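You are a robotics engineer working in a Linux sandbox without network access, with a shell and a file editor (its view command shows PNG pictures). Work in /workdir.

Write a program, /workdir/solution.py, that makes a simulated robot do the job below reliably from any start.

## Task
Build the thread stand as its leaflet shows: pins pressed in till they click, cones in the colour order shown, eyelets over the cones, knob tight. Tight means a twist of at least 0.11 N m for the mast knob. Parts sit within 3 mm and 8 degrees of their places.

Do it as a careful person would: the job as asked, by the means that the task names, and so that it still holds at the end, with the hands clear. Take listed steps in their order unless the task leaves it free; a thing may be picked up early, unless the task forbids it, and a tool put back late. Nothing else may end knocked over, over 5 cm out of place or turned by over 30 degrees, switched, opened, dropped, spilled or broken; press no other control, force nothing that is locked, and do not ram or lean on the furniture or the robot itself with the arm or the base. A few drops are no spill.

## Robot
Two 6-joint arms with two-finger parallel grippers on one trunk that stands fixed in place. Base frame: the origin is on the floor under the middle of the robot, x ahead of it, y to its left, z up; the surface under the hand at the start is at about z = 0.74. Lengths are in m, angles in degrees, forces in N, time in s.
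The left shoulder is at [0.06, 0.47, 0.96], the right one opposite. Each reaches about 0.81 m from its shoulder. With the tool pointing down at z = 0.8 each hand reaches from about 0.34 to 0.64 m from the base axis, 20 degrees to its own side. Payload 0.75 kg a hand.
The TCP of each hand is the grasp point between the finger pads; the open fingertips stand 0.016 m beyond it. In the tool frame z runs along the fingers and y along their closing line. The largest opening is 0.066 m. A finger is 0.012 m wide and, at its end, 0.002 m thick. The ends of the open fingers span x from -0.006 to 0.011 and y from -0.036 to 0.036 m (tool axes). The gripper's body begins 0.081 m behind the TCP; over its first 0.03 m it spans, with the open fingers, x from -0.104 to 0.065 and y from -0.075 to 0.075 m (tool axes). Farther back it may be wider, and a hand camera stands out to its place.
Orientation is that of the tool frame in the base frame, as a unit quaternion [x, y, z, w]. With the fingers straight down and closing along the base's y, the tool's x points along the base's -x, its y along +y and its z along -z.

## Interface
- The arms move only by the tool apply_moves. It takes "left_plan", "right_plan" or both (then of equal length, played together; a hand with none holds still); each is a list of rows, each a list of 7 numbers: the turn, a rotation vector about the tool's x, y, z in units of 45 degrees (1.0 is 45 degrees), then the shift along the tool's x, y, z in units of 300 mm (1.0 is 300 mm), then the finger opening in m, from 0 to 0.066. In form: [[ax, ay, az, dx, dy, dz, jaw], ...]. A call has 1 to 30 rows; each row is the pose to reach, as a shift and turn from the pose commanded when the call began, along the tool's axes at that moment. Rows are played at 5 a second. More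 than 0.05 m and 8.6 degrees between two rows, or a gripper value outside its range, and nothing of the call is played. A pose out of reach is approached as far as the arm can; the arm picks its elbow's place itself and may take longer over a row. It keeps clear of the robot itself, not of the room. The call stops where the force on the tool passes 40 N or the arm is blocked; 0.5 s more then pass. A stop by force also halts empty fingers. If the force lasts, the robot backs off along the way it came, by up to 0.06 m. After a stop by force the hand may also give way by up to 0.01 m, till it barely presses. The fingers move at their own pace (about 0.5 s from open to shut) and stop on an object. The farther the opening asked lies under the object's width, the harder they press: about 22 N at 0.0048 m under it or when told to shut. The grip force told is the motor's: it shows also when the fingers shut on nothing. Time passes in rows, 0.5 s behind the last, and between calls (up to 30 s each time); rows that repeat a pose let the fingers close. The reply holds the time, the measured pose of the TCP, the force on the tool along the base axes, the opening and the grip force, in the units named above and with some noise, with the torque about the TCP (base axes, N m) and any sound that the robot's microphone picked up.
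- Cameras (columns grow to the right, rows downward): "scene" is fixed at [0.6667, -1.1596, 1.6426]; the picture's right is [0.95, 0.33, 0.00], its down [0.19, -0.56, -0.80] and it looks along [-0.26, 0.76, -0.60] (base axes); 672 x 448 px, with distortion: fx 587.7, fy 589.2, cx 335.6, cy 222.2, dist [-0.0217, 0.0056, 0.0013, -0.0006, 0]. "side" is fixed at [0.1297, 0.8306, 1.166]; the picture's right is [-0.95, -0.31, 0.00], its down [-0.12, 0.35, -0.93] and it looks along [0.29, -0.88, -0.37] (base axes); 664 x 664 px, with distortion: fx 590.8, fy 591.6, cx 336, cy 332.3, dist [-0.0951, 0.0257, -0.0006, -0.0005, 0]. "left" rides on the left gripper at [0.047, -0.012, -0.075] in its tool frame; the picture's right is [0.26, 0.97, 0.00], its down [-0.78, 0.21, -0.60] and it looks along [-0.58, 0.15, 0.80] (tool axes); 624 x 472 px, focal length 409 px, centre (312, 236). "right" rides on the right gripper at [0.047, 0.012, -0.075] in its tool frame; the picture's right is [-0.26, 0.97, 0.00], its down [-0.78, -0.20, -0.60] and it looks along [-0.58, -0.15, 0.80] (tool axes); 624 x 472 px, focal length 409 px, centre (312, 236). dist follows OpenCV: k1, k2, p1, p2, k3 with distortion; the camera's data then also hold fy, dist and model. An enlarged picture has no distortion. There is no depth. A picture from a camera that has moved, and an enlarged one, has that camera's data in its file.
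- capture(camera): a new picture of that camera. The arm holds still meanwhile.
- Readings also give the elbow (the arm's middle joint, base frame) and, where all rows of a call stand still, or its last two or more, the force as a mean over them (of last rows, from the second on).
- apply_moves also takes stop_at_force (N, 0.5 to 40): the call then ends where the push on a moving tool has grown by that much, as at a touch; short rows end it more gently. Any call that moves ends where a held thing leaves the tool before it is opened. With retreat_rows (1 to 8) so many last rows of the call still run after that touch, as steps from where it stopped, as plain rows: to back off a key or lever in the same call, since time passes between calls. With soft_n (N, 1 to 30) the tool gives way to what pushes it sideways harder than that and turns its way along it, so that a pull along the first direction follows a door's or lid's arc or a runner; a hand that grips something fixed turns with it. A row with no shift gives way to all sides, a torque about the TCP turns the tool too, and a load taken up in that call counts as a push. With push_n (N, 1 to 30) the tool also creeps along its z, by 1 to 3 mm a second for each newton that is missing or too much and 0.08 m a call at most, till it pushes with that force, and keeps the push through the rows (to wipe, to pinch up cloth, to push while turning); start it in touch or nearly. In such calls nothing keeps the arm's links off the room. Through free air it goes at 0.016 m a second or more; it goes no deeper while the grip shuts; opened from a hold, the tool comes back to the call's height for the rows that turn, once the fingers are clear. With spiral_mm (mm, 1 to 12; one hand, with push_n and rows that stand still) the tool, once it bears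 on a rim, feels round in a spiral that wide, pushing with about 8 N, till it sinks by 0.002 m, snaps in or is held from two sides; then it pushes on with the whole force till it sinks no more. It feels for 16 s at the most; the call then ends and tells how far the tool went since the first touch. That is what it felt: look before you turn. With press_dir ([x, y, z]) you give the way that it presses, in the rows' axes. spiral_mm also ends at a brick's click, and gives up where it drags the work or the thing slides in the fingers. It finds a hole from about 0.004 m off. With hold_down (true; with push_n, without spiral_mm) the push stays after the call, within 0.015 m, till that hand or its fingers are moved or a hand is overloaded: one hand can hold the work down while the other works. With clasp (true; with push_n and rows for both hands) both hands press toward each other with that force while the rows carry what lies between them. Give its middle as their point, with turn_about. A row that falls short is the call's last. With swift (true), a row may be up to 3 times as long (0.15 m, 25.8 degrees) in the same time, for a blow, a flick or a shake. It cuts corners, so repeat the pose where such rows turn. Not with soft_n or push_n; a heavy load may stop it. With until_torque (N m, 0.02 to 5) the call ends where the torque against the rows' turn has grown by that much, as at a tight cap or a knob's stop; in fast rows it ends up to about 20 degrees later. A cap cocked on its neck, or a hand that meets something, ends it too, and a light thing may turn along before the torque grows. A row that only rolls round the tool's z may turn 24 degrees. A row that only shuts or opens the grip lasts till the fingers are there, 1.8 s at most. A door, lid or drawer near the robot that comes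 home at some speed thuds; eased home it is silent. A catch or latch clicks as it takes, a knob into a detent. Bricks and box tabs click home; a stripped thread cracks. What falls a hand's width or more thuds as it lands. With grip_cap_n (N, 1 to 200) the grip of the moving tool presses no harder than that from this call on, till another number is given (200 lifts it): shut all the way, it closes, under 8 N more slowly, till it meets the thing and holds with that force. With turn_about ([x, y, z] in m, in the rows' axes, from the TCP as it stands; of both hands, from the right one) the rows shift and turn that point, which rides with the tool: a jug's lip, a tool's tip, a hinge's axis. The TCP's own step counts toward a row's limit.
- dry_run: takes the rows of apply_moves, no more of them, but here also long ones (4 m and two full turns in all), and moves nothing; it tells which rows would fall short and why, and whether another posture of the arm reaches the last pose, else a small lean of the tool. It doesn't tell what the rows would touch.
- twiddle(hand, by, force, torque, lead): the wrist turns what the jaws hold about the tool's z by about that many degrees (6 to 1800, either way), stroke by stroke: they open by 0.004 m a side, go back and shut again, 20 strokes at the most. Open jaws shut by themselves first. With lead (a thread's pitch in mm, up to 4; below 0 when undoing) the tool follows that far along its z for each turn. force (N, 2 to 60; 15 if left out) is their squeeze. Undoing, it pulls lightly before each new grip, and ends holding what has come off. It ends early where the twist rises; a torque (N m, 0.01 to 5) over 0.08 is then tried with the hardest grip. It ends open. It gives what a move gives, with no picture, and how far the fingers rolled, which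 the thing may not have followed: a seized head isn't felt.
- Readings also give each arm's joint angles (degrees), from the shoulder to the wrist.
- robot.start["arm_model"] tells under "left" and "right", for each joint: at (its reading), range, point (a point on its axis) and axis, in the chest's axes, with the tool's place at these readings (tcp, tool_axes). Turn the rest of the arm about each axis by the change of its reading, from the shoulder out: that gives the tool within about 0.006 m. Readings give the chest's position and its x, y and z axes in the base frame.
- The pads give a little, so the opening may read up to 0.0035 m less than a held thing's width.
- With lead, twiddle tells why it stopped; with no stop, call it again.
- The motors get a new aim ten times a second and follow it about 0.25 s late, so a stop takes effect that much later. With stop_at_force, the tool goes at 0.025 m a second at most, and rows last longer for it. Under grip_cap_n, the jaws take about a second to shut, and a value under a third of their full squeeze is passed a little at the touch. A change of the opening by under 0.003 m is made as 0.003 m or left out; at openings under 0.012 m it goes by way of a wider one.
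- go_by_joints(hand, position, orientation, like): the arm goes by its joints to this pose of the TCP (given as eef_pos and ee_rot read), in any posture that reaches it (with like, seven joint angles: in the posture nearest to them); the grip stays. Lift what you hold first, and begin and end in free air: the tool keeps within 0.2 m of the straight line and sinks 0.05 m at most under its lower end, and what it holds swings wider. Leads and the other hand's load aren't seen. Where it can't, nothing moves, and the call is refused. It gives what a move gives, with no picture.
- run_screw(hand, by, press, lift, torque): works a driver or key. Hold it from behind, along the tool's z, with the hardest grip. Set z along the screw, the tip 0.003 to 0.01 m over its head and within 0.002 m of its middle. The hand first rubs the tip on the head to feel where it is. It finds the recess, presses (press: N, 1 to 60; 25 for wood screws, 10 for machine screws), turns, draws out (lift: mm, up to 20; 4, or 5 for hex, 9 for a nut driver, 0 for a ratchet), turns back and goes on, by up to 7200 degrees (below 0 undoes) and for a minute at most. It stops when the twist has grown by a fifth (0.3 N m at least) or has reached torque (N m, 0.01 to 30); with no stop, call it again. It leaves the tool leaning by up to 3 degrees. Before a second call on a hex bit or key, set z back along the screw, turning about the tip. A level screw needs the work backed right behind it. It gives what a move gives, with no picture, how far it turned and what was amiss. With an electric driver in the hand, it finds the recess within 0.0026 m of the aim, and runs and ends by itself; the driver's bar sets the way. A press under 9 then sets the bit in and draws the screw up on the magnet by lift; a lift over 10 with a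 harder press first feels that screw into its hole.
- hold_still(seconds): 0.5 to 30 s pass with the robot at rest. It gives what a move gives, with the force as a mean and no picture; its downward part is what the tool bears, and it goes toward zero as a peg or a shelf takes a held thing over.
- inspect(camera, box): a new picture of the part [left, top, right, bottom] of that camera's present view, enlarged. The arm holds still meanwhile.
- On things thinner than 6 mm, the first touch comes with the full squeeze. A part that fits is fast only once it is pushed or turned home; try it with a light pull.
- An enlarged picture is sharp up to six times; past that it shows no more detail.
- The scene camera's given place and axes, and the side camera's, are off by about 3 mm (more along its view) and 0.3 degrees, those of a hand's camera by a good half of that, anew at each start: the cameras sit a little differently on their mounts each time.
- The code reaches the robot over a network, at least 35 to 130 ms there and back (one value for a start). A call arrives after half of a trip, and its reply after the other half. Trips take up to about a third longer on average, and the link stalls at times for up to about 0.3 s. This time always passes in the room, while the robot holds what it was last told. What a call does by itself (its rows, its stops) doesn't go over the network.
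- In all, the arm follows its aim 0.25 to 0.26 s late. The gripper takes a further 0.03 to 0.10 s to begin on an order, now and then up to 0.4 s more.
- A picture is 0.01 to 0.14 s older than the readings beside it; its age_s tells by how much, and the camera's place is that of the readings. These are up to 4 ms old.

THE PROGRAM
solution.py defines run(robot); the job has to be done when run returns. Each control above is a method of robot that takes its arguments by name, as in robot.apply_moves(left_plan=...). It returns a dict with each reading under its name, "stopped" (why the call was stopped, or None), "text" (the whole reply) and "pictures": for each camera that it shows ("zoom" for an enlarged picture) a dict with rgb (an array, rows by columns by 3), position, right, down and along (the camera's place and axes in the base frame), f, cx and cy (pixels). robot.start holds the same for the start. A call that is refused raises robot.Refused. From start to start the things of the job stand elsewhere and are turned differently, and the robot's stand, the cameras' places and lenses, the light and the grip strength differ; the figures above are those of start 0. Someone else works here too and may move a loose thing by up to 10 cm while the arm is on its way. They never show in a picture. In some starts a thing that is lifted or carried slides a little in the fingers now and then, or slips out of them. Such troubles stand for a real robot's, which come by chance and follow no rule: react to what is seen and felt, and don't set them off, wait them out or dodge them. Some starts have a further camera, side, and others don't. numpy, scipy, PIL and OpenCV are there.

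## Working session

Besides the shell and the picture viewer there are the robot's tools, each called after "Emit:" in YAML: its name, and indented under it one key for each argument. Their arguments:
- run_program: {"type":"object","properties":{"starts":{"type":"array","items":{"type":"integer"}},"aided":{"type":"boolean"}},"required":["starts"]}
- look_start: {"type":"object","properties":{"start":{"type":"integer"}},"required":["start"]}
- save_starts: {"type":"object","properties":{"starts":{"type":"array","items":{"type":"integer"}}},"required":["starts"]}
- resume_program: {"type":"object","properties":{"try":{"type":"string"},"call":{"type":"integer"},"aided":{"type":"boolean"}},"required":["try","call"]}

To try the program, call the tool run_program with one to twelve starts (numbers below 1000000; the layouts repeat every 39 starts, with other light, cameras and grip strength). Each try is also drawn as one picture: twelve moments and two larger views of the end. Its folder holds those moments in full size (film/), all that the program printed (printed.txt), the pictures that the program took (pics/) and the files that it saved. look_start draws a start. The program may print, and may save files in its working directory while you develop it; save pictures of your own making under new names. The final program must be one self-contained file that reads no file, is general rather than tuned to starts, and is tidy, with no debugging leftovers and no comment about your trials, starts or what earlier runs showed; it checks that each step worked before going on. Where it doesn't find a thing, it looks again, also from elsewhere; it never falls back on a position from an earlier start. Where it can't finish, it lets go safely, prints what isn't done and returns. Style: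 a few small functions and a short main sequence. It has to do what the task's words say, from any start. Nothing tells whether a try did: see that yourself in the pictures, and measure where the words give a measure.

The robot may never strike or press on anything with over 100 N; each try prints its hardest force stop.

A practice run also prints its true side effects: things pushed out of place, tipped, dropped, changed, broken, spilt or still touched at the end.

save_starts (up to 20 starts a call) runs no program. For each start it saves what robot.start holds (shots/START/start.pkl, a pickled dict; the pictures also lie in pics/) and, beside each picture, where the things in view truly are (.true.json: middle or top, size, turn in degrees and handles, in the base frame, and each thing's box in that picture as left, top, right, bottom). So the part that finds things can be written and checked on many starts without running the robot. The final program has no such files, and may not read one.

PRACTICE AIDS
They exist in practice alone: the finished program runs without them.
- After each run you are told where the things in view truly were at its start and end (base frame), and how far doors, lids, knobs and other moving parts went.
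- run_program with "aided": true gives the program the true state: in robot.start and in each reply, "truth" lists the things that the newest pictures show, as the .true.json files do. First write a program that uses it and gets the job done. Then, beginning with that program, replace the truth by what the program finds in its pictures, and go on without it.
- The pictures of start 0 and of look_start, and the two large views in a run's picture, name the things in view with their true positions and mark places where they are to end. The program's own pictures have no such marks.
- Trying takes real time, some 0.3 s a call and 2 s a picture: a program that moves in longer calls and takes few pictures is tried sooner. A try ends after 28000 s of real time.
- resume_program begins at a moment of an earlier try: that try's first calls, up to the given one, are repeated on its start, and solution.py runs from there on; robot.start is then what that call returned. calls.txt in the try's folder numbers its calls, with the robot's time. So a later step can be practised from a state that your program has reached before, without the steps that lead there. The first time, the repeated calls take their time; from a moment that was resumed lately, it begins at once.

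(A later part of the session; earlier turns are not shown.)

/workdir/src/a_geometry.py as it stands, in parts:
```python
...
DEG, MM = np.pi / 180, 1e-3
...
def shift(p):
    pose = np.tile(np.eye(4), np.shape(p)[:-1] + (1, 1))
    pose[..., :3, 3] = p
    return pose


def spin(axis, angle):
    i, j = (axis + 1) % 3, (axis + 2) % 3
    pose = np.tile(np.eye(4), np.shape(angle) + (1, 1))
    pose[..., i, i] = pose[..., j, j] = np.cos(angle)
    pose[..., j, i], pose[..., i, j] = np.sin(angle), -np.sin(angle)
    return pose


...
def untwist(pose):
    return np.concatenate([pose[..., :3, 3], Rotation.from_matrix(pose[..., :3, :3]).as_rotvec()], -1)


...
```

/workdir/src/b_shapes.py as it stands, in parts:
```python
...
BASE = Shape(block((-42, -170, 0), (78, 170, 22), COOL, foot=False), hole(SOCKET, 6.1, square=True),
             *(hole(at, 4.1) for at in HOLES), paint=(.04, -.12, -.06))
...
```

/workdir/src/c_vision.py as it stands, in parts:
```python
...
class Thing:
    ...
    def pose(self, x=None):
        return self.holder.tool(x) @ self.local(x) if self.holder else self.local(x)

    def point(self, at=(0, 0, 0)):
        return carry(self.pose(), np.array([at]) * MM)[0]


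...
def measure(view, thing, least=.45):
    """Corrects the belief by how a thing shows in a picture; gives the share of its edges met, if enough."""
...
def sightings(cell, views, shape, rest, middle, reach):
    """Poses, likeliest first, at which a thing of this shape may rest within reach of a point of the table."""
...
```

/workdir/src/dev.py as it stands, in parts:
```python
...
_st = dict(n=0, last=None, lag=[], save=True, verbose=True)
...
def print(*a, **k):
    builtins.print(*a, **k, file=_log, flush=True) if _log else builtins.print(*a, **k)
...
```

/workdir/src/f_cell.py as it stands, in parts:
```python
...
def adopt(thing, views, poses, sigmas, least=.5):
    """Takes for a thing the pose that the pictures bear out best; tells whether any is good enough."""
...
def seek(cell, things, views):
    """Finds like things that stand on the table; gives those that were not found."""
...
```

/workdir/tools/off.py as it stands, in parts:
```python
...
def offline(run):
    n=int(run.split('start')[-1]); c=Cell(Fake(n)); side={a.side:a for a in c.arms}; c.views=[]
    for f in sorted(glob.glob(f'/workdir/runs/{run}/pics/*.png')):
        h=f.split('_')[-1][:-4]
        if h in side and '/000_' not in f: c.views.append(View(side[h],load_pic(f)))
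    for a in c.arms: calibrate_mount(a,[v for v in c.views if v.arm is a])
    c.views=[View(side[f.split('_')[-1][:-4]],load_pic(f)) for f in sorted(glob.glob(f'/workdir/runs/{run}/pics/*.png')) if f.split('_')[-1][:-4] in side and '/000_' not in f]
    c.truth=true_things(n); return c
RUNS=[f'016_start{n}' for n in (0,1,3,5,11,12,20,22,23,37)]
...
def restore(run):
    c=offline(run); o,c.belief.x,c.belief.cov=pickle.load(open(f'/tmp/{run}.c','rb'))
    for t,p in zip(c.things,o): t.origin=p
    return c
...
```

```bash
cd /workdir; for f in tools/lib.py tools/off.py tools/an7.py tools/an11.py tools/mock.py tools/mont.py tools/truth.py tools/shapefit.py exp/common.py exp/e6.py exp/e5.py exp/e4.py; do echo "=== $f"; cat $f; done; ls runs shots | head -80
```

```text
=== tools/lib.py
import glob,sys,pickle
for f in sorted(glob.glob('/workdir/src/?_*.py'))+['/workdir/src/dev.py']: exec(compile(open(f).read(),f,'exec'))
sys.path.insert(0,'/workdir/tools'); from mont import mont
import json
def load_pic(f):
    d=json.load(open(f[:-4]+'.json')); d['rgb']=cv2.imread(f)[...,::-1].copy(); return d
class Fake:
    def __init__(s,n): s.start=pickle.load(open(f'/workdir/shots/{n}/start.pkl','rb'))
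_st['save']=False
=== tools/off.py
exec(open('/workdir/tools/lib.py').read())
from truth import things as true_things
def offline(run):
    n=int(run.split('start')[-1]); c=Cell(Fake(n)); side={a.side:a for a in c.arms}; c.views=[]
    for f in sorted(glob.glob(f'/workdir/runs/{run}/pics/*.png')):
        h=f.split('_')[-1][:-4]
        if h in side and '/000_' not in f: c.views.append(View(side[h],load_pic(f)))
    for a in c.arms: calibrate_mount(a,[v for v in c.views if v.arm is a])
    c.views=[View(side[f.split('_')[-1][:-4]],load_pic(f)) for f in sorted(glob.glob(f'/workdir/runs/{run}/pics/*.png')) if f.split('_')[-1][:-4] in side and '/000_' not in f]
    c.truth=true_things(n); return c
RUNS=[f'016_start{n}' for n in (0,1,3,5,11,12,20,22,23,37)]
zone=lambda p:(p[:,0]>.15)&(p[:,0]<.82)&(abs(p[:,1])<.66)
def paint_of(views,t):
    pts=probes(t.shape,np.eye(4),np.random.default_rng(0)); out=[]
    for v in views:
        uv=v.pixels(carry(inv(v.camera())@t.pose(),pts)); ok=v.sample(v.clear,uv)>0
        if ok[:24].sum()>12 and ok[24:45].sum()>12:
            f=v.sample(np.log(v.image+6)@TONES,uv); out.append(np.median(f[:24][ok[:24]],0)-np.median(f[24:45][ok[24:45]],0))
    return np.array(out)
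def restore(run):
    c=offline(run); o,c.belief.x,c.belief.cov=pickle.load(open(f'/tmp/{run}.c','rb'))
    for t,p in zip(c.things,o): t.origin=p
    return c
def overlay(v,things):
    im=v.rgb[...,::-1].copy()
    for t in things:
        for p in v.edges(t,inv(v.camera())@t.pose())[1]: cv2.circle(im,(int(p[0]*16),int(p[1]*16)),10,(0,255,255),-1,cv2.LINE_AA,4)
    return im
=== tools/an7.py
exec(open('/workdir/tools/off.py').read())
for run in RUNS:
    c=offline(run); t0=time.time(); print(run)
    _st['verbose']=True
    S=sightings(c,c.views[:2]+c.views[6:8],BASE,np.eye(4),zone)
    _st['verbose']=False
    S=[P if P[0,0]>0 else P@shift(.036*X)@spin(2,np.pi) for P in S[:5]]
    adopt(c.base,c.views,S,(25,25,.2,.02,.02,4),.6)
    print(untwist(c.base.pose()),np.median(paint_of(c.views,c.base),0),round(time.time()-t0,1))
    pickle.dump((c.base.origin,c.belief.x,c.belief.cov),open(f'/tmp/{run}.b','wb'))
    if run[-2:] in('20','23'):
        _st['save']=True; os.chdir('/tmp'); [measure(v,c.base) for v in c.views]; _st['save']=False
=== tools/an11.py
exec(open('/workdir/tools/off.py').read())
for run in RUNS:
    c=offline(run); t0=time.time(); print(run)
    _st['verbose']=False
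    c.base.origin,x,cov=pickle.load(open(f'/tmp/{run}.b','rb')); c.belief.x[:len(x)]=x; c.belief.cov[:len(x),:len(x)]=cov
    ok=adopt(c.leaflet,c.views,[c.base.pose()@shift([.14,y,.008])@spin(1,30*DEG) for y in(-.08,-.03,.03,.08)],(20,20,1,.1,.5,2))
    print(ok,untwist(inv(c.base.pose())@c.leaflet.pose()))
    _st['adopt']=False
    for g in [[c.rack]]+[[t] for t in c.cones]+[c.holders,c.pads,[c.bar],[c.knob],[c.bobbin]]:
        m=seek(c,g,c.views)
        if m: print('   MISSING',[t.name for t in m])
    _st['adopt']=True
    E=[]
    for t in c.truth:
        if t['name'] in('mast','spool pin'): continue
        d=min(((k.point((-29.4,0,0)) if k is c.bar else k.point())[:2]-t['centre'][:2] for k in c.things if t['name'].split()[-1]==k.name.split()[-1]),key=norm); E.append(norm(d)/MM)
    print('   err',np.round(E,1),'knob',c.knob.point(),'rack',untwist(c.rack.pose()),np.median(paint_of(c.views,c.rack),0),np.median(paint_of(c.views,c.bar),0),round(time.time()-t0,1))
    pickle.dump(([t.origin for t in c.things],c.belief.x,c.belief.cov),open(f'/tmp/{run}.c','wb'))
=== tools/mock.py
"""Kinematic stand-in for the robot, to catch errors before a real try."""
import pickle, numpy as np, sys, os
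from scipy.spatial.transform import Rotation
class Refused(Exception): pass
class Mock:
    Refused=Refused
    def __init__(s,G,n):
        s.G=G; s.start=pickle.load(open(f'/workdir/shots/{n}/start.pkl','rb')); s.t=0; s.cmd={}; s.gap={}; s.mount={}; s.calls=0; s.width=lambda h:0.
        for h in('left','right'):
            T=G['shift'](s.start[h+'_eef_pos']); T[:3,:3]=Rotation.from_quat(s.start[h+'_ee_rot']).as_matrix()
            s.mount[h]=np.linalg.inv(T)@G['camera_pose'](s.start['pictures'][h]); s.cmd[h]=T; s.gap[h]=.066
        s.q={h:G['solve'](G['SHOULDERS'][h],s.cmd[h]) for h in s.cmd}
    def move(s,h,T):
        G=s.G; s.cmd[h]=T; q=G['solve'](G['SHOULDERS'][h],T); assert np.isfinite(q).all()
        assert np.linalg.norm(G['chain'](G['SHOULDERS'][h],q)[-1]-T)<1e-3, 'out of reach'
        g=G['weight_torques'](q)/G['STIFFNESS']; f=G['FRICTION']+abs(g)*[0,.43,0,0,0,0]; s.q[h]=np.clip(s.q[h],q+g-f,q+g+f)
    def reply(s):
        G=s.G; r=dict(time_s=s.t,stopped=None,text='',pictures={}); s.calls+=1
        for h in s.cmd:
            T=G['chain'](G['SHOULDERS'][h],s.q[h])[-1]; sg=np.array([1]*6 if h=='right' else[-1,1,1,-1,1,-1])
            r.update({h+'_eef_pos':T[:3,3].tolist(),h+'_ee_rot':Rotation.from_matrix(T[:3,:3]).as_quat().tolist(),h+'_joint angles':np.insert(np.degrees(s.q[h]*sg),2,0).tolist(),h+'_contact_force':[0,0,0],h+'_moment':[0,0,0],h+'_finger_gap':s.gap[h],h+'_finger_force':0})
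        return r
    def apply_moves(s,left_plan=None,right_plan=None,**kw):
        G=s.G
        for h,P in(('left',left_plan),('right',right_plan)):
            if P is None: continue
            P=np.array(P); assert 1<=len(P)<=30 and np.isfinite(P).all(); T0=s.cmd[h]
            for r in P:
                T=T0@G['twist'](np.r_[r[3:6]*.3,np.radians(r[:3]*45)]); d=G['untwist'](np.linalg.inv(s.cmd[h])@T)
                assert np.linalg.norm(d[:3])<.05 and np.degrees(np.linalg.norm(d[3:]))<8.6, d
                s.move(h,T); s.gap[h]=max(r[6],s.width(h))
            n=len(P)
        s.t+=.2*n+.6; return s.reply()
    def hold_still(s,seconds): s.t+=seconds; return s.reply()
    def pic(s,h,box=None):
        if h not in s.cmd: return s.start['pictures'][h]
        C=s.G['chain'](s.G['SHOULDERS'][h],s.q[h])[-1]@s.mount[h]; f,cx,cy=408.7,312,236
        if box:
            assert 0<=box[0]<box[2]<=624 and 0<=box[1]<box[3]<=472, box
            k=624/(box[2]-box[0]); f,cx,cy=f*k,(cx-box[0])*k,(cy-box[1])*k
        s.t+=.12; return dict(rgb=np.full((472,624,3),120,np.uint8),position=C[:3,3],right=C[:3,0],down=C[:3,1],along=C[:3,2],f=f,cx=cx,cy=cy)
    def capture(s,camera): return dict(pictures={camera:s.pic(camera)})
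    def inspect(s,camera,box): return dict(pictures={'zoom':s.pic(camera,box)})
if __name__=='__main__':
    os.chdir('/tmp'); G={}; exec(compile(open('/workdir/solution.py').read(),'/workdir/solution.py','exec'),G); G['_st'].update(save=False,verbose=False)
    import io,contextlib,time; t=time.time(); m=Mock(G,int(sys.argv[1]))
    with contextlib.redirect_stdout(open('/tmp/mock.txt','w')): G['run'](m)
    print('mock ok; sim',round(m.t),'calls',m.calls,'cpu',round(time.time()-t,1))
=== tools/mont.py
import sys, cv2, numpy as np
def mont(files, cols, out, scale=1.0, labels=None):
    ims=[cv2.imread(f) if isinstance(f,str) else f for f in files]
    ims=[cv2.resize(i,None,fx=scale,fy=scale,interpolation=cv2.INTER_AREA if scale<1 else cv2.INTER_CUBIC) if scale!=1 else i for i in ims]
    h=max(i.shape[0] for i in ims); w=max(i.shape[1] for i in ims)
    rows=(len(ims)+cols-1)//cols
    M=np.zeros((rows*h,cols*w,3),np.uint8)
    for k,i in enumerate(ims):
        r,c=divmod(k,cols)
        M[r*h:r*h+i.shape[0],c*w:c*w+i.shape[1]]=i
        lab = labels[k] if labels else (files[k][-28:] if isinstance(files[k],str) else str(k))
        cv2.putText(M,lab,(c*w+3,r*h+14),0,0.45,(0,255,255),1,cv2.LINE_AA)
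    cv2.imwrite(out,M)
if __name__=='__main__':
    mont(sys.argv[4:],int(sys.argv[2]),sys.argv[1],float(sys.argv[3]))
=== tools/truth.py
import json, glob, pickle
def things(s):
    out={}
    for f in sorted(glob.glob(f'/workdir/shots/{s}/pics/*.true.json')):
        for t in json.load(open(f))['things']:
            out[(t['name'],tuple(t['centre']))]=t
    return list(out.values())
def start(s): return pickle.load(open(f'/workdir/shots/{s}/start.pkl','rb'))
=== tools/shapefit.py
exec(open('/workdir/tools/lib.py').read())
from scipy.optimize import least_squares
from scipy.spatial import cKDTree
class Still(View):
    def __init__(s,e):
        s.tag,s.rgb,s.f,s.centre,s.T=e[:5]; s.image=cv2.GaussianBlur(s.rgb.astype(np.float32),(0,0),.8); s.size=np.array(s.rgb.shape[1::-1])
        s.clear=1-cv2.dilate(cv2.morphologyEx((s.image.max(2)<(40 if e[5]=='left' else 0)).astype(np.uint8),cv2.MORPH_OPEN,np.ones((41,41),np.uint8)),np.ones((9,9),np.uint8))
    def onz(s,uv,z):
        r=s.T[:3,:3]@np.r_[(np.array(uv)-s.centre)/s.f,1]; return s.T[:3,3]+r*(z-s.T[2,3])/r[2]
def shapefit(views,build,p0,sig,T0,s0=(3,3,.4,.1,.1,.01),reaches=(14,10,7,5,4,3)):
    p0=np.array(p0,float); p=p0.copy(); s0=np.array(s0)*np.repeat([MM,DEG],3); Ts=[]
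    for v in views:
        T=inv(v.T)@T0; ch,_,sh=align(v,build(*p),T,np.diag(s0**2)); Ts.append(ch/s0)
    x=np.r_[0*p,np.concatenate(Ts)]; n=len(p)
    def outl(x,k): return views[k].edges(build(*(p0+x[:n]*sig)),inv(views[k].T)@T0@twist(x[n+6*k:n+6*k+6]*s0))
    for reach in reaches:
        G=[]
        for k,v in enumerate(views):
            _,uv,nn,t=outl(x,k); m,w=nearest_edges(v,uv,nn,t,reach); G.append((uv+nn*m[:,None],nn,w))
        def res(x):
            r=[x*.5]
            for k,(g,nn,w) in enumerate(G):
                _,uv,n2,_=outl(x,k); i=cKDTree(np.c_[uv,n2*30]).query(np.c_[g,nn*30])[1]; r.append(((g-uv[i])*unit(n2[i]+nn)).sum(1)*w)
            return np.concatenate(r)
        x=least_squares(res,x,loss='soft_l1',f_scale=.7,diff_step=None,x_scale=1,max_nfev=12,jac=lambda x:slopes(res,x,2e-3)).x
    ims=[]
    for k,v in enumerate(views):
        im=v.rgb[...,::-1].copy()
        for q in outl(x,k)[1]: cv2.circle(im,(int(q[0]*16),int(q[1]*16)),20,(0,255,255),-1,cv2.LINE_AA,4)
        ims.append(im)
    print(views[0].tag,(p0+x[:n]*sig).round(2),'pose',[(x[n+6*k:n+6*k+6]*s0/np.repeat([MM,DEG],3)).round(1) for k in range(len(views))])
    return ims
=== exp/common.py
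class Cell0:
    def __init__(s,robot):
        s.robot=robot; s.belief=B=Belief(); s.arms=[Arm(robot,B,'left'),Arm(robot,B,'right')]; s.random=np.random.default_rng(0); s.things=[]
    def other(s,arm): return s.arms[arm is s.arms[0]]
    def add(s,name,shape,x,y,z=TABLE,yaw=0,sg=(1,1,.2,.05,.05,.05)):
        t=Thing(s.belief,name,shape,shift([x,y,z])@spin(2,yaw*DEG),np.array(sg)*np.repeat([MM,DEG],3)); s.things.append(t); return t
def gaze(arm, P, dist, az, tilt, px=(0,-.3)):
    T = pointing(0*Z, az*DEG, tilt*DEG); C = T@arm.mount
    return shift(np.array(P)-carry(C, unit(np.array([[*px,1.]]))*dist)[0])@T
def radial(arm,P): return heading(np.array(P)-arm.shoulder)/DEG
def zoom(arm, P, half):
    Q = carry(inv(arm.tool()@arm.mount), np.array([P]))[0]; u,v = Q[:2]/Q[2]*408.7+[312,236]; k=max(half*408.7/Q[2],40)
    u=np.clip(u,k*1.32,624-k*1.32); v=np.clip(v,k,472-k)
    return arm.snap([max(0,u-k*1.32),max(0,v-k),min(624,u+k*1.32),min(472,v+k)])
def park(c,arm): go(c,arm,pointing(arm.shoulder+[.28,0,.08],0,.2))
def start4(robot):
    c=Cell0(robot); c.base=c.add('base',BASE,.492,.085,sg=(2,2,.2,.02,.02,.5))
    c.pins=[c.add('pin',PIN,.585,-.14-.05*k,.744,sg=(1,1,.3,.5,.5,.05)) for k in range(4)]
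    c.mast=c.add('mast',MAST,.584,-.34,.744,sg=(1,1,.3,.5,.5,1))
    c.pads=[c.add('pad',PAD,*p) for p in [(.394,-.128),(.486,-.156),(.341,.017),(.343,-.264)]]
    c.holders=[c.add('holder',HOLDER,*p) for p in [(.357,-.364),(.499,-.321),(.448,-.397),(.318,-.132)]]
    c.cones=[c.add('cone',CONE,*p) for p in [(.57,.494),(.479,.507),(.584,.396),(.488,.326)]]
    c.bobbin=c.add('bobbin',BOBBIN,.371,.159); c.knob=c.add('knob',KNOB,.385,.115,sg=(15,15,.2,.05,.05,.05))
    c.bar=c.add('bar',BAR,.386,.4155,yaw=9,sg=(2,2,.2,.05,.05,1))
    c.rack=c.add('rack',Shape(block((-30,-130,0),(30,130,30),ANY)),.585,-.24)
    c.leaf=c.add('leaflet',Shape(block((0,-200,0),(200,200,80),ANY),block((45,-200,0),(200,200,160),ANY),block((90,-200,0),(200,200,245),ANY)),.61,.085)
    return c
def calibrate(c,arm):
    P=c.base.point((10,0,22)); a=radial(arm,P)
    for dist,az,tilt in [(.33,a,10),(.25,a+25,20),(.22,a-25,30),(.3,0,15),(.25,a,35)]:
        T=gaze(arm,P,dist,az,tilt); q=solve(arm.shoulder,T)
        if reachable(q) and clearance(c,arm,q[None])[0]>.01: go(c,arm,T); measure(arm.snap(),c.base)
def save_state(c,name):
    pickle.dump(dict(x=c.belief.x,cov=c.belief.cov,th=[(t.origin,t.holder and t.holder.side) for t in c.things],arms=[(a.aim,a.doubt,a.jaw,a.load,a.mount,a.held and c.things.index(a.held)) for a in c.arms]),open(name+'.state','wb')); print('STATE',name,'call',_st.get('calls'))
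class Counting:
    def __init__(s,robot,n=0): s._r=robot; _st['calls']=n
    def __getattr__(s,k):
        v=getattr(s._r,k)
        if not callable(v) or k=='Refused': return v
        def f(**kw): _st['calls']+=1; return v(**kw)
        return f
def load_state(robot,make,path,start):
    d=pickle.load(open(path,'rb')); now=robot.start; robot.start=pickle.load(open(f'/workdir/shots/{start}/start.pkl','rb')); c=make(robot)
    c.belief.x,c.belief.cov=d['x'],d['cov']; side={a.side:a for a in c.arms}
    for t,(o,h) in zip(c.things,d['th']): t.origin,t.holder=o,side.get(h)
    for a,v in zip(c.arms,d['arms']): a.aim,a.doubt,a.jaw,a.load,a.mount,h=v; a.held=None if h is None else c.things[h]; a.take(now)
    return c
def take(c,arm,t,height,az,tilt,opening,sg=(.7,.7,.7,1,1,1)):
    T=pointing(t.point((0,0,height)),az*DEG,tilt*DEG); H=T@shift(-.06*Z)
    arm.grip(OPEN); go(c,arm,H); measure(arm.snap(),t); measure(zoom(arm,t.point((0,0,height)),.04),t)
    T=pointing(t.point((0,0,height)),az*DEG,tilt*DEG); arm.jaw=opening
    arm.settle(T,legs=[(arm.line(shift(5*MM*Z)@T),.4)]); arm.grip(0); SHOW(arm,'gripped',T)
    t.suppose(t.pose(),np.array(sg)*np.repeat([MM,DEG],3),arm); arm.held=t
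=== exp/e6.py
SPOTS=[(.5,48,5,0),(.43,62,-10,-15),(.3,38,-12,10),(.47,28,0,25),(.44,2,0,0),(.22,0,-15,0)]
def run(robot):
    c=Cell0(robot); L,R=c.arms
    c.add('keep',Shape(block((-200,-700,0),(200,700,250),ANY),block((-450,-700,0),(200,700,120),ANY)),.65,0)
    park(c,R)
    for arm,s in((L,-1),(R,1)):
        for r,a,t,da in SPOTS:
            go(c,arm,pointing(arm.shoulder+[r*np.cos(a*DEG),s*r*np.sin(a*DEG),.11],s*(a+da)*DEG,t*DEG)); arm.snap()
=== exp/e5.py
def run(robot):
    c=load_state(robot,start4,'/workdir/runs/014_start4/hover.state',4); L,R=c.arms; pin=c.pins[0]; P=c.base.point(HOLES[3])
    T=R.tool(); T=shift(P-pin.point())@T
    def report(tag):
        SHOW(R,tag); poses=chain(R.shoulder,R.reading); J=np.r_[levers(poses,poses[-1][:3,3]),np.transpose([p[:3,a] for p,(a,_) in zip(poses,LINKS)])]
        print('    tip',((pin.point()-P)/MM).round(1),'tau',(J.T@np.r_[R.force,R.reply['right_moment']]).round(2),'lag',((R.reading-R.aim-R.sag(R.reading))/DEG).round(2))
    for depth in (2,6,10,14):
        R.slide(shift(-depth*MM*Z)@T,.08,free=False); R.send(np.array([R.aim]*3)); report(f'depth {depth}')
    q=solve(R.shoulder,shift(-14*MM*Z)@T); poses=chain(R.shoulder,q); a0=R.aim.copy()
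    for F in (4,8,12,16,20,24,28,32):
        aim=a0-F*Z@levers(poses,poses[-1][:3,3])/STIFFNESS
        R.send(np.array([(R.aim+aim)/2,aim])); report(f'push {F}')
        if R.reply['stopped']: break
        R.send(np.array([aim]*3)); report('   hold')
        if R.reply['stopped']: break
    R.snap(); FIXED(robot,'side',P,.06)
=== exp/e4.py
def run(robot):
    robot=Counting(robot); c=start4(robot); L,R=c.arms
    park(c,L); calibrate(c,R); pin=c.pins[0]
    take(c,R,pin,50,radial(R,pin.point()),35,.03)
    R.slide(shift(.06*Z)@R.tool(),.4); SHOW(R,'lifted')
    R.snap(); measure(zoom(R,pin.point((0,0,15)),.025),pin); FIXED(robot,'side',pin.point((0,0,30)),.06); print('in hand',untwist(inv(pin.origin)@pin.local()))
    P=c.base.point(HOLES[3]); az=radial(R,P)
    def tool_for(h):
        T=pointing(0*Z,az*DEG,35*DEG); G=T@pin.local(); ax=np.cross(G[:3,2],Z); T=twist([0,0,0,*ax])@T
        return shift(c.base.point(HOLES[3])+Z*h-(T@pin.local())[:3,3])@T
    go(c,R,tool_for(.03)); v=R.snap(); measure(v,c.base); measure(zoom(R,pin.point((0,0,15)),.025),pin)
    R.settle(tool_for(.002),at=pin.local()[:3,3]); R.snap(); FIXED(robot,'side',P,.04); print('tip',(pin.point()-P)/MM)
    R.send(np.array([R.aim])); save_state(c,'hover')
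    down=R.tool()[2,:3]*-1
    R.send(np.array([R.aim]*3),push_n=15,spiral_mm=4,press_dir=down.tolist()); SHOW(R,'spiral'); print(R.reply['text'][-600:]); print('tip',(pin.point()-P)/MM)
    R.snap(); FIXED(robot,'side',P,.06)
    R.send(np.array([R.aim]*10),push_n=28,press_dir=down.tolist()); SHOW(R,'push'); print('tip',(pin.point()-P)/MM)
    R.snap(); FIXED(robot,'side',P,.06)
    R.grip(.03); R.slide(R.tool()@shift(-.08*Z)); R.grip(OPEN); v=R.snap(); measure(v,c.base); print(c.base.point()); FIXED(robot,'side',P+.04*Z,.08)
runs:
003_start4
004_start4
005_start4
006_start4
007_start4
008_start4
009_start4
010_start4
011_start1
011_start2
011_start3
011_start5
012_start2
012_start3
013_start4
014_start4
015_start4
016_start0
016_start1
016_start11
016_start12
016_start20
016_start22
016_start23
016_start3
016_start37
016_start5

shots:
0
1
10
11
12
13
14
15
16
17
18
19
2
20
21
22
23
24
25
26
27
28
29
3
30
31
32
33
34
35
36
37
38
39
4
5
6
7
8
9
```

View /workdir/start0/pics/000_scene.png

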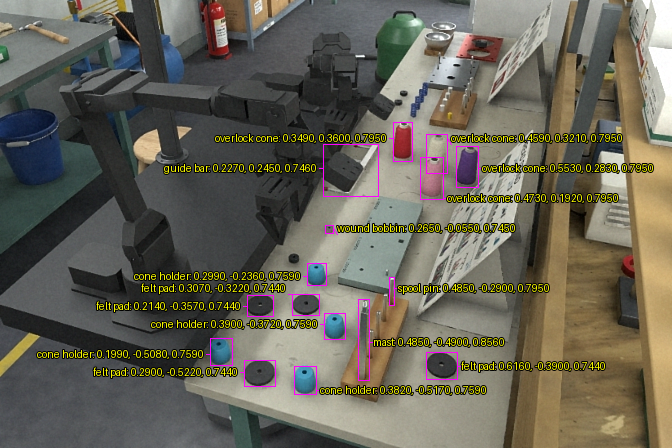

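```bash
cd /workdir; cat > tools/an23.py <<'EOF'
exec(open('/workdir/tools/off.py').read())
runs=[r for r in RUNS if len(sys.argv)<2 or r.split('start')[-1] in sys.argv[1:]]
for run in runs:
    _st['verbose']=False; _st['adopt']=False
    c=offline(run); t0=time.time(); print(run)
    S=sightings(c,c.views[:2]+c.views[6:8],BASE,np.eye(4),np.array([.47,0,0]),(.2,.25))
    S=[P if P[0,0]>0 else P@shift(.036*X)@spin(2,np.pi) for P in S[:5]]
    adopt(c.base,c.views,S,(25,25,.2,.02,.02,4),.6)
    print('  base',untwist(c.base.pose()),round(time.time()-t0,1))
    ok=adopt(c.leaflet,c.views,[c.base.pose()@shift([x,y,.005])@spin(1,30*DEG) for x in (.13,.16) for y in(-.09,-.03,.03,.08)],(15,20,1,.1,.5,2))
    print('  leaflet',ok,untwist(inv(c.base.pose())@c.leaflet.pose()),round(time.time()-t0,1))
    for g in [[c.rack]]+[[t] for t in c.cones]+[c.holders,c.pads,[c.bar],[c.knob],[c.bobbin]]:
        m=seek(c,g,c.views)
        if m: print('   MISSING',[t.name for t in m])
    E=[]
    for t in c.truth:
        if t['name'] in('mast','spool pin'): continue
        d=min(((k.point((-29.4,0,0)) if k is c.bar else k.point())[:2]-t['centre'][:2] for k in c.things if t['name'].split()[-1]==k.name.split()[-1]),key=norm); E.append(norm(d)/MM)
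    print('   err',np.round(E,1),'knob',c.knob.point(),'rack',untwist(c.rack.pose()),round(time.time()-t0,1))
    pickle.dump(([t.origin for t in c.things],c.belief.x,c.belief.cov),open(f'/tmp/{run}.c','wb'))
EOF
(OMP_NUM_THREADS=1 python tools/an23.py 0 1 3 5 11 > /tmp/a.txt 2>&1 &  OMP_NUM_THREADS=1 python tools/an23.py 12 20 22 23 37 > /tmp/b.txt 2>&1; wait); cat /tmp/a.txt /tmp/b.txt
```

```text
016_start0
  base [ 0.393 -0.063  0.74   0.    -0.     0.011] 2.2
  leaflet True [ 0.15  -0.007  0.007  0.001  0.529 -0.027] 4.1
   MISSING ['felt pad']
   MISSING ['guide bar']
   err [  9.5  13.3   3.2  11.9  11.1   3.7  13.1  12.8   4.1 108.6   7.9   5.1 354.6   4.9] knob [ 0.233 -0.196  0.74 ] rack [ 0.497 -0.389  0.74  -0.     0.001 -3.121] 31.9
016_start1
  base [ 0.49   0.042  0.74  -0.    -0.     0.012] 2.9
  leaflet True [ 0.159 -0.038  0.004  0.007  0.525 -0.026] 4.7
   MISSING ['rack']
   err [24.8 24.  28.6 25.9 27.7 34.9 22.  32.6 31.9 22.  20.7 27.3 21.9 22.1] knob [0.467 0.295 0.741] rack [ 0.  0. -1.  0.  0.  0.] 36.0
016_start3
  base [ 0.491 -0.016  0.74  -0.     0.    -0.004] 3.1
  leaflet True [ 0.126 -0.019  0.004  0.003  0.527 -0.007] 5.2
   MISSING ['cream cone']
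   MISSING ['guide bar']
   err [  6.7   3.6   6.3   4.    5.3   6.6   4.8   4.7 153.6   4.8   5.6   5.5 529.2   6.4] knob [0.361 0.037 0.741] rack [ 0.552 -0.33   0.74  -0.     0.    -3.116] 37.5
016_start5
  base [ 0.491 -0.013  0.74  -0.     0.     0.002] 2.9
  leaflet True [ 0.151 -0.104  0.004 -0.004  0.524  0.028] 5.2
   err [4.9 5.1 6.8 4.8 4.4 7.4 5.6 3.6 7.7 3.6 4.5 6.4 7.9 4.1] knob [0.414 0.03  0.741] rack [ 0.589 -0.346  0.741  0.001  0.001 -0.004] 36.7
016_start11
  base [ 0.494  0.036  0.74  -0.    -0.    -0.001] 2.8
  leaflet True [ 0.162  0.009  0.005  0.003  0.524 -0.002] 4.6
   MISSING ['rack']
   MISSING ['cream cone']
   err [  5.9   6.    6.9   6.7   6.4   7.2   6.6   6.2 107.7   5.8   5.1   6.5   6.2   6.3] knob [0.374 0.16  0.741] rack [ 0.  0. -1.  0.  0.  0.] 37.2
016_start12
  base [ 0.489  0.038  0.74   0.    -0.     0.003] 2.5
  leaflet True [0.159 0.059 0.004 0.003 0.526 0.001] 4.2
   MISSING ['rack']
   MISSING ['cream cone']
   MISSING ['guide bar']
   err [ 20.1  20.1  29.8  18.8  17.3  29.3  25.4  22.2 156.3  20.   20.7  28.5 516.6  24.5] knob [0.586 0.129 0.741] rack [ 0.  0. -1.  0.  0.  0.] 34.3
016_start20
  base [ 0.487 -0.01   0.74   0.     0.     0.011] 2.9
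  leaflet True [ 0.156  0.02   0.004  0.001  0.525 -0.002] 4.7
   MISSING ['cream cone']
   MISSING ['guide bar']
   err [ 18.5  23.9  28.4  22.4  16.7  28.5  18.9  14.5 106.1  15.8  20.4  26.7 458.8  20.9] knob [0.585 0.055 0.741] rack [ 0.568 -0.353  0.741 -0.     0.     0.111] 37.2
016_start22
  base [ 0.486 -0.012  0.74  -0.    -0.     0.006] 3.0
  leaflet True [ 0.114 -0.065  0.01  -0.01   0.518 -0.107] 5.2
   MISSING ['cream cone']
   err [15.3 27.2 24.  13.4  9.9 21.5  9.3 17.5 82.8 20.1 15.2 16.7 13.4  7.9] knob [0.37  0.059 0.741] rack [ 0.597 -0.319  0.741 -0.001  0.002 -3.105] 38.0
016_start23
  base [ 0.491  0.086  0.74   0.    -0.    -0.006] 3.1
  leaflet True [ 0.165 -0.009  0.004  0.     0.527  0.01 ] 5.1
   MISSING ['cream cone']
   err [  7.6   8.1   2.7   7.6   9.8   2.3   9.5   8.7 293.9   8.5   7.    3.5   2.7   5.9] knob [0.341 0.164 0.741] rack [ 0.538 -0.282  0.741  0.    -0.001  3.119] 35.2
016_start37
  base [ 0.486  0.084  0.74   0.     0.    -0.004] 2.8
  leaflet True [ 0.161 -0.009  0.005  0.005  0.526 -0.015] 4.8
   MISSING ['guide bar']
   err [  6.4   5.7   7.1   5.2   5.4   8.    5.8   5.8   8.5   5.2   5.8   7.1 544.5   6. ] knob [ 0.367 -0.135  0.741] rack [ 0.58  -0.242  0.74   0.001  0.     0.004] 37.5
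```

```bash
cd /workdir; cat > tools/an24.py <<'EOF'
exec(open('/workdir/tools/off.py').read())
def state(c,tag):
    for a in c.arms:
        x=c.belief.x; sd=np.sqrt(np.diag(c.belief.cov)); u=np.repeat([MM,DEG],3)
        print('   ',tag,a.side[0],'off',(x[a.offset_slots]/DEG).round(1),'flex',(x[a.flex_slots]/DEG).round(2),'mount',(x[a.mount_slots]/u).round(1),'root',(x[a.root_slots]/u).round(1))
for run in ['016_start1','016_start12']:
    _st['verbose']=False; _st['adopt']=True
    c=offline(run); t0=time.time(); print(run); state(c,'0')
    S=sightings(c,c.views[:2]+c.views[6:8],BASE,np.eye(4),np.array([.47,0,0]),(.2,.25))
    S=[P if P[0,0]>0 else P@shift(.036*X)@spin(2,np.pi) for P in S[:5]]
    adopt(c.base,c.views,S,(25,25,.2,.02,.02,4),.6)
    print('  base',untwist(c.base.pose()),round(time.time()-t0,1)); state(c,'1')
    _st['verbose']=True
    [measure(v,c.base) for v in c.views]
    print('  base',untwist(c.base.pose()),round(time.time()-t0,1)); state(c,'2')
    ok=adopt(c.leaflet,c.views,[c.base.pose()@shift([x,y,.005])@spin(1,30*DEG) for x in (.16,) for y in(-.03,.05)],(15,20,1,.1,.5,2))
    print('  base',untwist(c.base.pose()),round(time.time()-t0,1)); state(c,'3')
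EOF
OMP_NUM_THREADS=1 python tools/an24.py
```

```text
016_start1
    0 l off [0. 0. 0. 0. 0. 0.] flex [0. 0. 0. 0. 0. 0.] mount [-0.8  0.7  1.   0.  -0.1 -0. ] root [0. 0. 0. 0. 0. 0.]
    0 r off [0. 0. 0. 0. 0. 0.] flex [0. 0. 0. 0. 0. 0.] mount [ 0.6 -0.5 -1.6  0.1  0.   0.2] root [0. 0. 0. 0. 0. 0.]
   adopt base [(2.47, [490, 43]), (2.51, [490, 41]), (2.54, [490, 42]), (2.54, [490, 42]), (2.53, [490, 40])]
  base [ 0.49   0.042  0.74  -0.    -0.     0.012] 2.9
    1 l off [0.6 0.1 0.5 0.4 1.8 1.4] flex [ 0.    0.02 -0.02  0.1  -0.15  0.  ] mount [-0.8  0.8  1.   0.1 -0.   0. ] root [ 1.4 -1.2  1.4 -0.1  0.1  0. ]
    1 r off [-0.4  0.  -0.   3.1 -1.8  0.8] flex [ 0.   -0.02  0.02  0.04  0.11  0.  ] mount [ 0.7 -0.5 -1.6  0.1 -0.   0.2] root [-0.8  1.6 -2.7  0.1  0.1 -0. ]
   fit 43 l base share 0.91 n 203 w 0.3 d [ 0.  0. -0.] [0. 0. 0.] sd [0.13 0.09 0.23 0.07 0.11 0.04] 
   fit 44 l base share 0.92 n 164 w 0.3 d [-0. -0. -0.] [ 0. -0. -0.] sd [0.19 0.15 0.29 0.08 0.1  0.05] 
   fit 45 l base share 0.91 n 236 w 0.8 d [-0.2 -0.   0.1] [-0.  0. -0.] sd [0.21 0.18 0.3  0.06 0.11 0.04] 
   fit 46 l base share 0.93 n 150 w 0.6 d [-0.  -0.   0.1] [-0.  0.  0.] sd [0.11 0.13 0.28 0.07 0.11 0.03] 
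   fit base not in view
   fit base not in view
   fit 47 r base share 0.94 n 210 w 0.3 d [-0.  -0.  -0.1] [-0.  0. -0.] sd [0.15 0.1  0.27 0.07 0.11 0.05] 
   fit 48 r base share 0.90 n 186 w 0.3 d [-0.  0. -0.] [-0.  0.  0.] sd [0.22 0.17 0.3  0.07 0.1  0.05] 
   fit 49 r base share 0.91 n 245 w 3.0 d [-0.1  0.1 -0.7] [0. 0. 0.] sd [0.21 0.24 0.32 0.06 0.11 0.04] 
   fit 50 r base share 0.90 n 121 w 0.5 d [-0.  -0.1  0.1] [-0.  0. -0.] sd [0.13 0.19 0.33 0.08 0.1  0.04] 
   fit base not in view
   fit base not in view
  base [ 0.49   0.043  0.74  -0.    -0.     0.013] 3.3
    2 l off [ 0.7 -0.1  0.5  0.4  2.   1.3] flex [ 0.    0.02 -0.03  0.13 -0.16  0.  ] mount [-0.8  0.8  0.9  0.1 -0.   0. ] root [ 0.9 -1.1  0.4 -0.1  0.1  0. ]
    2 r off [-0.2 -0.   0.1  3.  -2.   0.8] flex [ 0.   -0.01  0.01  0.    0.08  0.  ] mount [ 0.8 -0.5 -1.5  0.1 -0.   0.2] root [-0.3  1.4 -1.7  0.1  0.1 -0. ]
   fit 51 r leaflet share 1.00 n 92 w 2.5 d [-4.8 -9.6  1.4] [ 0.4  0.4 -1.9] sd [1.35 0.54 0.87 0.14 0.19 0.24] 
   fit 52 r leaflet share 1.00 n 75 w 3.2 d [ 3.7  1.5 -2.6] [ 0.4 -0.2  0.6] sd [0.41 0.12 0.22 0.06 0.13 0.09] 
   fit 53 l leaflet share 1.00 n 70 w 1.3 d [ 0.3  0.1 -0.3] [0.1 0.  0.1] sd [0.29 0.12 0.17 0.06 0.12 0.08] 
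   fit 54 r leaflet share 0.96 n 72 w 2.3 d [ 0.3 -0.  -0.6] [0. 0. 0.] sd [0.4  0.16 0.19 0.05 0.11 0.08] 
   fit 55 l leaflet share 1.00 n 104 w 1.1 d [0.  0.1 0.1] [-0.  0. -0.] sd [0.28 0.14 0.21 0.05 0.11 0.05] 
   fit 56 l leaflet share 1.00 n 50 w 0.8 d [-0.1  0.1  0.2] [ 0. -0. -0.] sd [0.39 0.14 0.18 0.05 0.12 0.06] 
   fit 57 r leaflet share 0.48 n 131 w 3.5 d [ 32.1 -46.2  -0.4] [ 0.   0.7 -1.4] sd [1.77 0.89 1.2  0.12 0.23 0.28] FAIL
   fit 58 r leaflet share 0.62 n 71 w 4.6 d [ 49.7 -50.6   0.3] [ 0.2  0.9 -1.9] sd [1.68 0.45 0.8  0.15 0.25 0.49] 
   fit 59 r leaflet share 0.21 n 63 w 4.4 d [-4.4  0.5  3.4] [-0.4  0.4 -1.3] sd [1.06 0.42 0.47 0.1  0.21 0.2 ] FAIL
   fit 60 l leaflet share 0.31 n 66 w 0.8 d [ 0.2 -0.2 -0.5] [-0.   0.   0.1] sd [0.54 0.55 0.36 0.12 0.22 0.21] FAIL
   fit 61 l leaflet share 0.29 n 71 w 3.2 d [ 3.4  0.1 -2.4] [0.  0.2 0.9] sd [0.69 0.42 0.35 0.11 0.22 0.26] FAIL
   adopt leaflet [(2.96, [651, 17]), (-0.88, [692, 49])]
  base [ 0.491  0.05   0.74  -0.    -0.     0.031] 3.8
    3 l off [ 1.7 -0.3  0.4  0.4  2.2  1.4] flex [ 0.    0.03 -0.05  0.17 -0.18 -0.  ] mount [-0.9  0.8  1.   0.2  0.   0. ] root [-5.1 -1.6 -1.8 -0.1  0.1  0. ]
    3 r off [ 0.8 -0.3  0.3  3.  -2.1  0.8] flex [ 0.    0.01 -0.02 -0.06  0.04  0.  ] mount [ 0.9 -0.3 -1.4  0.2 -0.1  0.2] root [ 9.7  1.6 -1.1  0.1  0.1  0. ]
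016_start12
    0 l off [0. 0. 0. 0. 0. 0.] flex [0. 0. 0. 0. 0. 0.] mount [-1.2  1.8 -0.9  0.  -0.1  0.1] root [0. 0. 0. 0. 0. 0.]
    0 r off [0. 0. 0. 0. 0. 0.] flex [0. 0. 0. 0. 0. 0.] mount [-2.2  0.8 -5.7  0.1 -0.1  0. ] root [0. 0. 0. 0. 0. 0.]
   adopt base [(2.29, [489, 38]), (1.97, [489, 39]), (2.01, [489, 41]), (1.99, [490, 42]), (2.27, [489, 35])]
  base [ 0.489  0.038  0.74   0.    -0.     0.003] 2.9
    1 l off [-0.2 -0.1  0.6  1.3 -0.7  1.9] flex [ 0.   -0.01  0.08  0.09  0.11 -0.  ] mount [-1.4  1.7 -1.   0.1  0.1  0.2] root [-3.  -0.4  0.1 -0.1  0.1 -0. ]
    1 r off [ 0.2  0.3 -0.2 -0.2  0.9  2.6] flex [ 0.   -0.02  0.09 -0.05  0.38  0.  ] mount [-2.2  0.9 -5.7  0.  -0.1  0. ] root [3.3 1.4 0.3 0.  0.1 0. ]
   fit 101 l base share 0.89 n 191 w 0.5 d [ 0.   0.1 -0. ] [ 0. -0. -0.] sd [0.13 0.1  0.23 0.07 0.11 0.04] 
   fit 102 l base share 0.93 n 179 w 0.4 d [-0. -0. -0.] [-0.  0.  0.] sd [0.18 0.12 0.24 0.07 0.1  0.05] 
   fit 103 l base share 0.86 n 245 w 3.7 d [-0.8  0.1 -0.3] [ 0. -0. -0.] sd [0.21 0.16 0.27 0.06 0.11 0.04] 
   fit 104 l base share 0.85 n 140 w 0.6 d [-0.1  0.   0. ] [-0. -0. -0.] sd [0.12 0.13 0.29 0.08 0.11 0.04] 
   fit base not in view
   fit base not in view
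   fit 105 r base share 0.89 n 191 w 1.2 d [-0.1 -0.2 -0. ] [-0.  0. -0.] sd [0.16 0.1  0.29 0.07 0.12 0.05] 
   fit 106 r base share 0.85 n 209 w 1.6 d [0.2 0.2 0.1] [ 0. -0.  0.] sd [0.21 0.15 0.29 0.07 0.1  0.05] 
   fit 107 r base share 0.90 n 227 w 0.3 d [-0.1 -0.  -0. ] [0. 0. 0.] sd [0.24 0.24 0.34 0.06 0.11 0.04] 
   fit 108 r base share 0.90 n 111 w 0.5 d [-0.  -0.1  0. ] [-0. -0. -0.] sd [0.13 0.18 0.33 0.08 0.11 0.04] 
   fit base not in view
   fit base not in view
  base [ 0.488  0.042  0.74  -0.    -0.     0.014] 3.2
    2 l off [ 0.3 -0.1  0.1  1.4 -0.1  1.8] flex [ 0.   -0.    0.03  0.08 -0.01  0.  ] mount [-1.3  1.7 -0.9  0.1  0.1  0.2] root [-7.8 -0.5 -3.3 -0.2  0.1  0. ]
    2 r off [ 0.8  0.2 -0.  -0.2  1.   2.6] flex [ 0.   -0.02  0.05 -0.06  0.24  0.  ] mount [-2.2  0.9 -5.6  0.  -0.1  0. ] root [8.1 1.3 0.1 0.1 0.1 0. ]
   fit 109 r leaflet share 0.48 n 121 w 5.4 d [-11.6  68.8   6.6] [ 0.3 -0.1  0.6] sd [1.6  1.17 1.04 0.15 0.27 0.25] FAIL
   fit 110 r leaflet share 0.71 n 75 w 2.2 d [ -9.5 -28.3   2.6] [ 0.1  0.2 -0.1] sd [0.97 0.62 0.43 0.15 0.27 0.39] 
   fit 111 l leaflet share 0.25 n 110 w 4.3 d [0.7 1.3 1. ] [-0.1 -0.1 -0.4] sd [0.75 0.32 0.45 0.09 0.22 0.17] FAIL
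   fit 112 l leaflet share 0.47 n 60 w 2.7 d [ 1.   0.  -1.3] [0.  0.1 0.2] sd [0.91 0.39 0.33 0.11 0.27 0.29] FAIL
   fit 113 l leaflet share 0.33 n 74 w 0.8 d [-0.3 -0.   0.4] [-0.  -0.  -0.1] sd [0.87 0.65 0.39 0.14 0.28 0.36] FAIL
   fit 114 r leaflet share 0.34 n 65 w 2.0 d [ 0.8 -0.2 -0.9] [ 0.1 -0.1  0.3] sd [0.96 0.63 0.35 0.13 0.26 0.36] FAIL
   fit 115 r leaflet share 0.97 n 124 w 1.1 d [-0.6  9.1 -0.3] [0.1 0.3 0.1] sd [1.51 1.02 0.99 0.1  0.23 0.19] 
   fit 116 l leaflet share 1.00 n 75 w 1.0 d [-0.2  0.2  0.1] [ 0.  -0.1 -0. ] sd [0.38 0.12 0.27 0.06 0.14 0.08] 
   fit 117 l leaflet share 1.00 n 64 w 1.8 d [ 0.2  0.2 -0.4] [-0.  0. -0.] sd [0.39 0.16 0.2  0.05 0.12 0.07] 
   fit 118 r leaflet share 1.00 n 60 w 1.4 d [ 0.1  0.1 -0.3] [-0. -0.  0.] sd [0.34 0.2  0.18 0.05 0.11 0.05] 
   adopt leaflet [(-1.04, [638, -13]), (1.97, [647, 103])]
  base [ 0.489  0.042  0.74  -0.    -0.     0.015] 3.7
    3 l off [ 0.3  0.1  0.2  1.4 -0.2  1.8] flex [ 0.   -0.   -0.    0.06 -0.03  0.  ] mount [-1.4  1.8 -0.8  0.1  0.1  0.2] root [-7.7 -1.  -2.  -0.3  0.1  0. ]
    3 r off [ 0.9 -0.2  0.1 -0.2  1.1  2.6] flex [ 0.   -0.    0.04 -0.08  0.22  0.  ] mount [-2.1  1.  -5.5  0.1 -0.2  0. ] root [ 9.9  1.4 -1.3 -0.   0.2  0. ]
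```

```bash
cd /workdir; cat >> tools/off.py <<'EOF'
def errors(c):
    A,B,N=[],[],[]
    for t in c.truth:
        if t['name'] in('mast','spool pin'): continue
        p=min(((k.point((-29.4,0,0)) if k is c.bar else k.point())[:2] for k in c.things if t['name'].split()[-1]==k.name.split()[-1]),key=lambda p:norm(p-t['centre'][:2])); A.append(p); B.append(t['centre'][:2]); N.append(t['name'].split()[-1][:3])
    A,B=np.array(A)@[1,1j],np.array(B)@[1,1j]; ok=abs(A-B)<.05; a,b=A-A[ok].mean(),B-B[ok].mean(); r=(b*a.conj())[ok].sum(); r/=abs(r)
    return ' '.join(f'{n}{e:.1f}' for n,e in zip(N,abs(a*r-b)/MM))+f' | turn {np.angle(r)/DEG:.2f}'
EOF
cat > tools/an25.py <<'EOF'
exec(open('/workdir/tools/off.py').read())
_st['verbose']=False
for run in RUNS:
    c=restore(run); print(run,errors(c))
EOF
OMP_NUM_THREADS=1 python tools/an25.py; cat tools/an20.py tools/an21.py tools/an22.py | head -60
```

```text
016_start0 pad1.0 hol0.3 con0.4 pad1.0 hol0.7 con0.7 pad0.4 hol0.7 con1.0 pad99.9 hol0.4 con0.8 bar352.2 bob0.8 | turn -1.12
016_start1 pad0.5 hol0.0 con0.3 pad0.1 hol0.2 con0.5 pad1.1 hol1.2 con1.1 pad0.2 hol1.3 con0.4 bar0.2 bob0.0 | turn -2.01
016_start3 pad1.0 hol0.9 con0.3 pad0.7 hol0.4 con0.3 pad0.2 hol0.5 con157.7 pad0.5 hol0.2 con0.9 bar536.4 bob0.3 | turn 0.26
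016_start5 pad0.4 hol0.6 con1.6 pad0.3 hol0.5 con0.6 pad0.6 hol0.2 con1.4 pad0.7 hol0.5 con0.4 bar1.4 bob0.9 | turn 0.25
016_start11 pad0.4 hol0.6 con1.2 pad0.8 hol0.1 con1.0 pad0.4 hol0.3 con101.5 pad0.5 hol1.3 con0.2 bar0.2 bob0.7 | turn -0.02
016_start12 pad0.4 hol1.1 con1.0 pad0.4 hol0.6 con0.5 pad1.6 hol1.0 con150.3 pad0.7 hol0.3 con0.6 bar500.9 bob0.4 | turn -0.85
016_start20 pad0.6 hol1.1 con0.7 pad0.8 hol0.5 con3.4 pad1.4 hol0.4 con108.2 pad0.4 hol0.4 con0.3 bar447.4 bob0.7 | turn -1.22
016_start22 pad0.3 hol0.4 con0.1 pad0.7 hol0.9 con0.5 pad0.4 hol0.8 con102.6 pad1.9 hol0.8 con0.8 bar0.2 bob0.8 | turn -2.01
016_start23 pad0.6 hol0.5 con1.4 pad1.1 hol0.9 con0.5 pad0.1 hol0.7 con290.9 pad0.5 hol1.3 con0.7 bar1.4 bob0.6 | turn 0.47
016_start37 pad1.0 hol0.2 con0.2 pad0.3 hol0.4 con1.6 pad0.5 hol0.6 con1.7 pad0.3 hol0.8 con1.0 bar539.8 bob0.7 | turn -0.15
exec(open('/workdir/tools/off.py').read())
from scipy.optimize import least_squares
inst=[]
for run in RUNS:
    c=offline(run)
    for arm in c.arms:
        V=[v for v in c.views if v.arm is arm]; g=np.max([v.rgb.astype(np.float32).mean(2) for v in V],0); g=cv2.resize(cv2.GaussianBlur(g,(0,0),.7),None,fx=4,fy=4,interpolation=cv2.INTER_CUBIC)
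        m=(g<75).astype(np.uint8); cs,_=cv2.findContours(m,cv2.RETR_EXTERNAL,cv2.CHAIN_APPROX_NONE); pts=(np.concatenate([k[:,0] for k in cs if len(k)>800])+.5)/4-.5
        pts=pts[(pts[:,0]>3)&(pts[:,0]<620)&(pts[:,1]<400)&(pts[:,1]>30)][::8]; inst.append((V[0],arm.mount,pts,arm.gap))
def model(p,sd):
    xa,xb,y,t,xc,xd,yd=p; P=np.array([[xc,y,-30],[xb,y,16],[xa,y,16],[xa,y+t,16],[xd,y+yd,-14]]); P[:,1]=sd*(P[:,1]+33); return P*MM
def dist(pts,uv):
    a,b=uv[:-1],uv[1:]; s=np.clip(((pts[:,None]-a)*(b-a)).sum(-1)/((b-a)**2).sum(-1),0,1); return norm(pts[:,None]-a-s[...,None]*(b-a),axis=-1).min(1)
SG=np.repeat([2*MM,.2*DEG],3)
def one(p,w,k):
    v,M,pts,_=inst[k]; return np.minimum(*[dist(pts,v.pixels(carry(inv(M@twist(w*SG)),model(p,sd)))) for sd in(-1,1)])
p=np.array([7,-3.5,0,1.3,-14,12,12.]); W=np.zeros((len(inst),6))
for it,sc in enumerate((20,10,4,2,1,1)):
    r=lambda x:np.concatenate([np.r_[np.minimum(one(x[:7],x[7+6*k:13+6*k],k),3*sc)*.5,x[7+6*k:13+6*k]] for k in range(len(inst))])
    s=least_squares(r,np.r_[p,W.ravel()],loss='soft_l1',f_scale=sc,max_nfev=8); p,W=s.x[:7],s.x[7:].reshape(-1,6); print(p.round(2),np.median(np.concatenate([one(p,W[k],k) for k in range(len(inst))])).round(2))
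print((W*SG/np.repeat([MM,DEG],3)).round(1)); print((W*SG/np.repeat([MM,DEG],3)).std(0))
ims=[]
for k in(0,1,4,5):
    v,M,pts,_=inst[k]; im=np.clip(v.rgb[...,::-1]*1.6,0,255).astype(np.uint8)
    for sd in(-1,1): cv2.polylines(im,[(v.pixels(carry(inv(M@twist(W[k]*SG)),model(p,sd)))*16).astype(np.int32)],False,(0,255,255),1,cv2.LINE_AA,4)
    ims.append(im)
mont(ims,2,'view/a.png')
UV=np.array([[inst[k][0].pixels(carry(inv(inst[k][1]@twist(W[k]*SG)),model(p,sd))) for sd in(-1,1)] for k in range(len(inst))]); pickle.dump((UV,[inst[0][1],inst[1][1]]),open('/tmp/fing.pkl','wb'))
exec(open('/workdir/tools/lib.py').read())
UV,_=pickle.load(open('/tmp/fing.pkl','rb'))
M=[twist(np.mean([untwist(Cell(Fake(n)).arms[s].mount) for n in range(39)],0)) for s in(0,1)]
ray=lambda s,f,j:(M[s][:3,3],unit(M[s][:3,:3]@np.r_[(UV[s::2,f,j].mean(0)-[311.5,235.5])/408.7,1]))
for f in(0,1):
    sg=2*f-1
    for j in(0,1,2): print(f,j,[((o+d*(sg*.0335-o[1])/d[1])/MM).round(1) for o,d in[ray(s,f,j) for s in(0,1)]],[((o+d*(.016-o[2])/d[2])/MM).round(1) for o,d in[ray(s,f,j) for s in(0,1)]])
    N=[unit(np.cross(ray(s,f,3)[1],ray(s,f,4)[1])) for s in(0,1)]; d=np.cross(*N); print('outer dir',d/d[2]*-30, 'normals',N)
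exec(open('/workdir/tools/lib.py').read())
A=np.array([[untwist(a.mount) for a in Cell(Fake(n)).arms] for n in range(39)])/np.repeat([MM,DEG],3)
print(A.mean(0),A.std(0))
UV,M=pickle.load(open('/tmp/fing.pkl','rb'))
N=[0,1,3,5,11,12,20,22,23,37]
for s in(0,1): print(np.c_[A[N,s]-A.mean(0)[s],UV[s::2,:,2].reshape(10,4)-UV[s::2,:,2].reshape(10,4).mean(0)].round(1))
```

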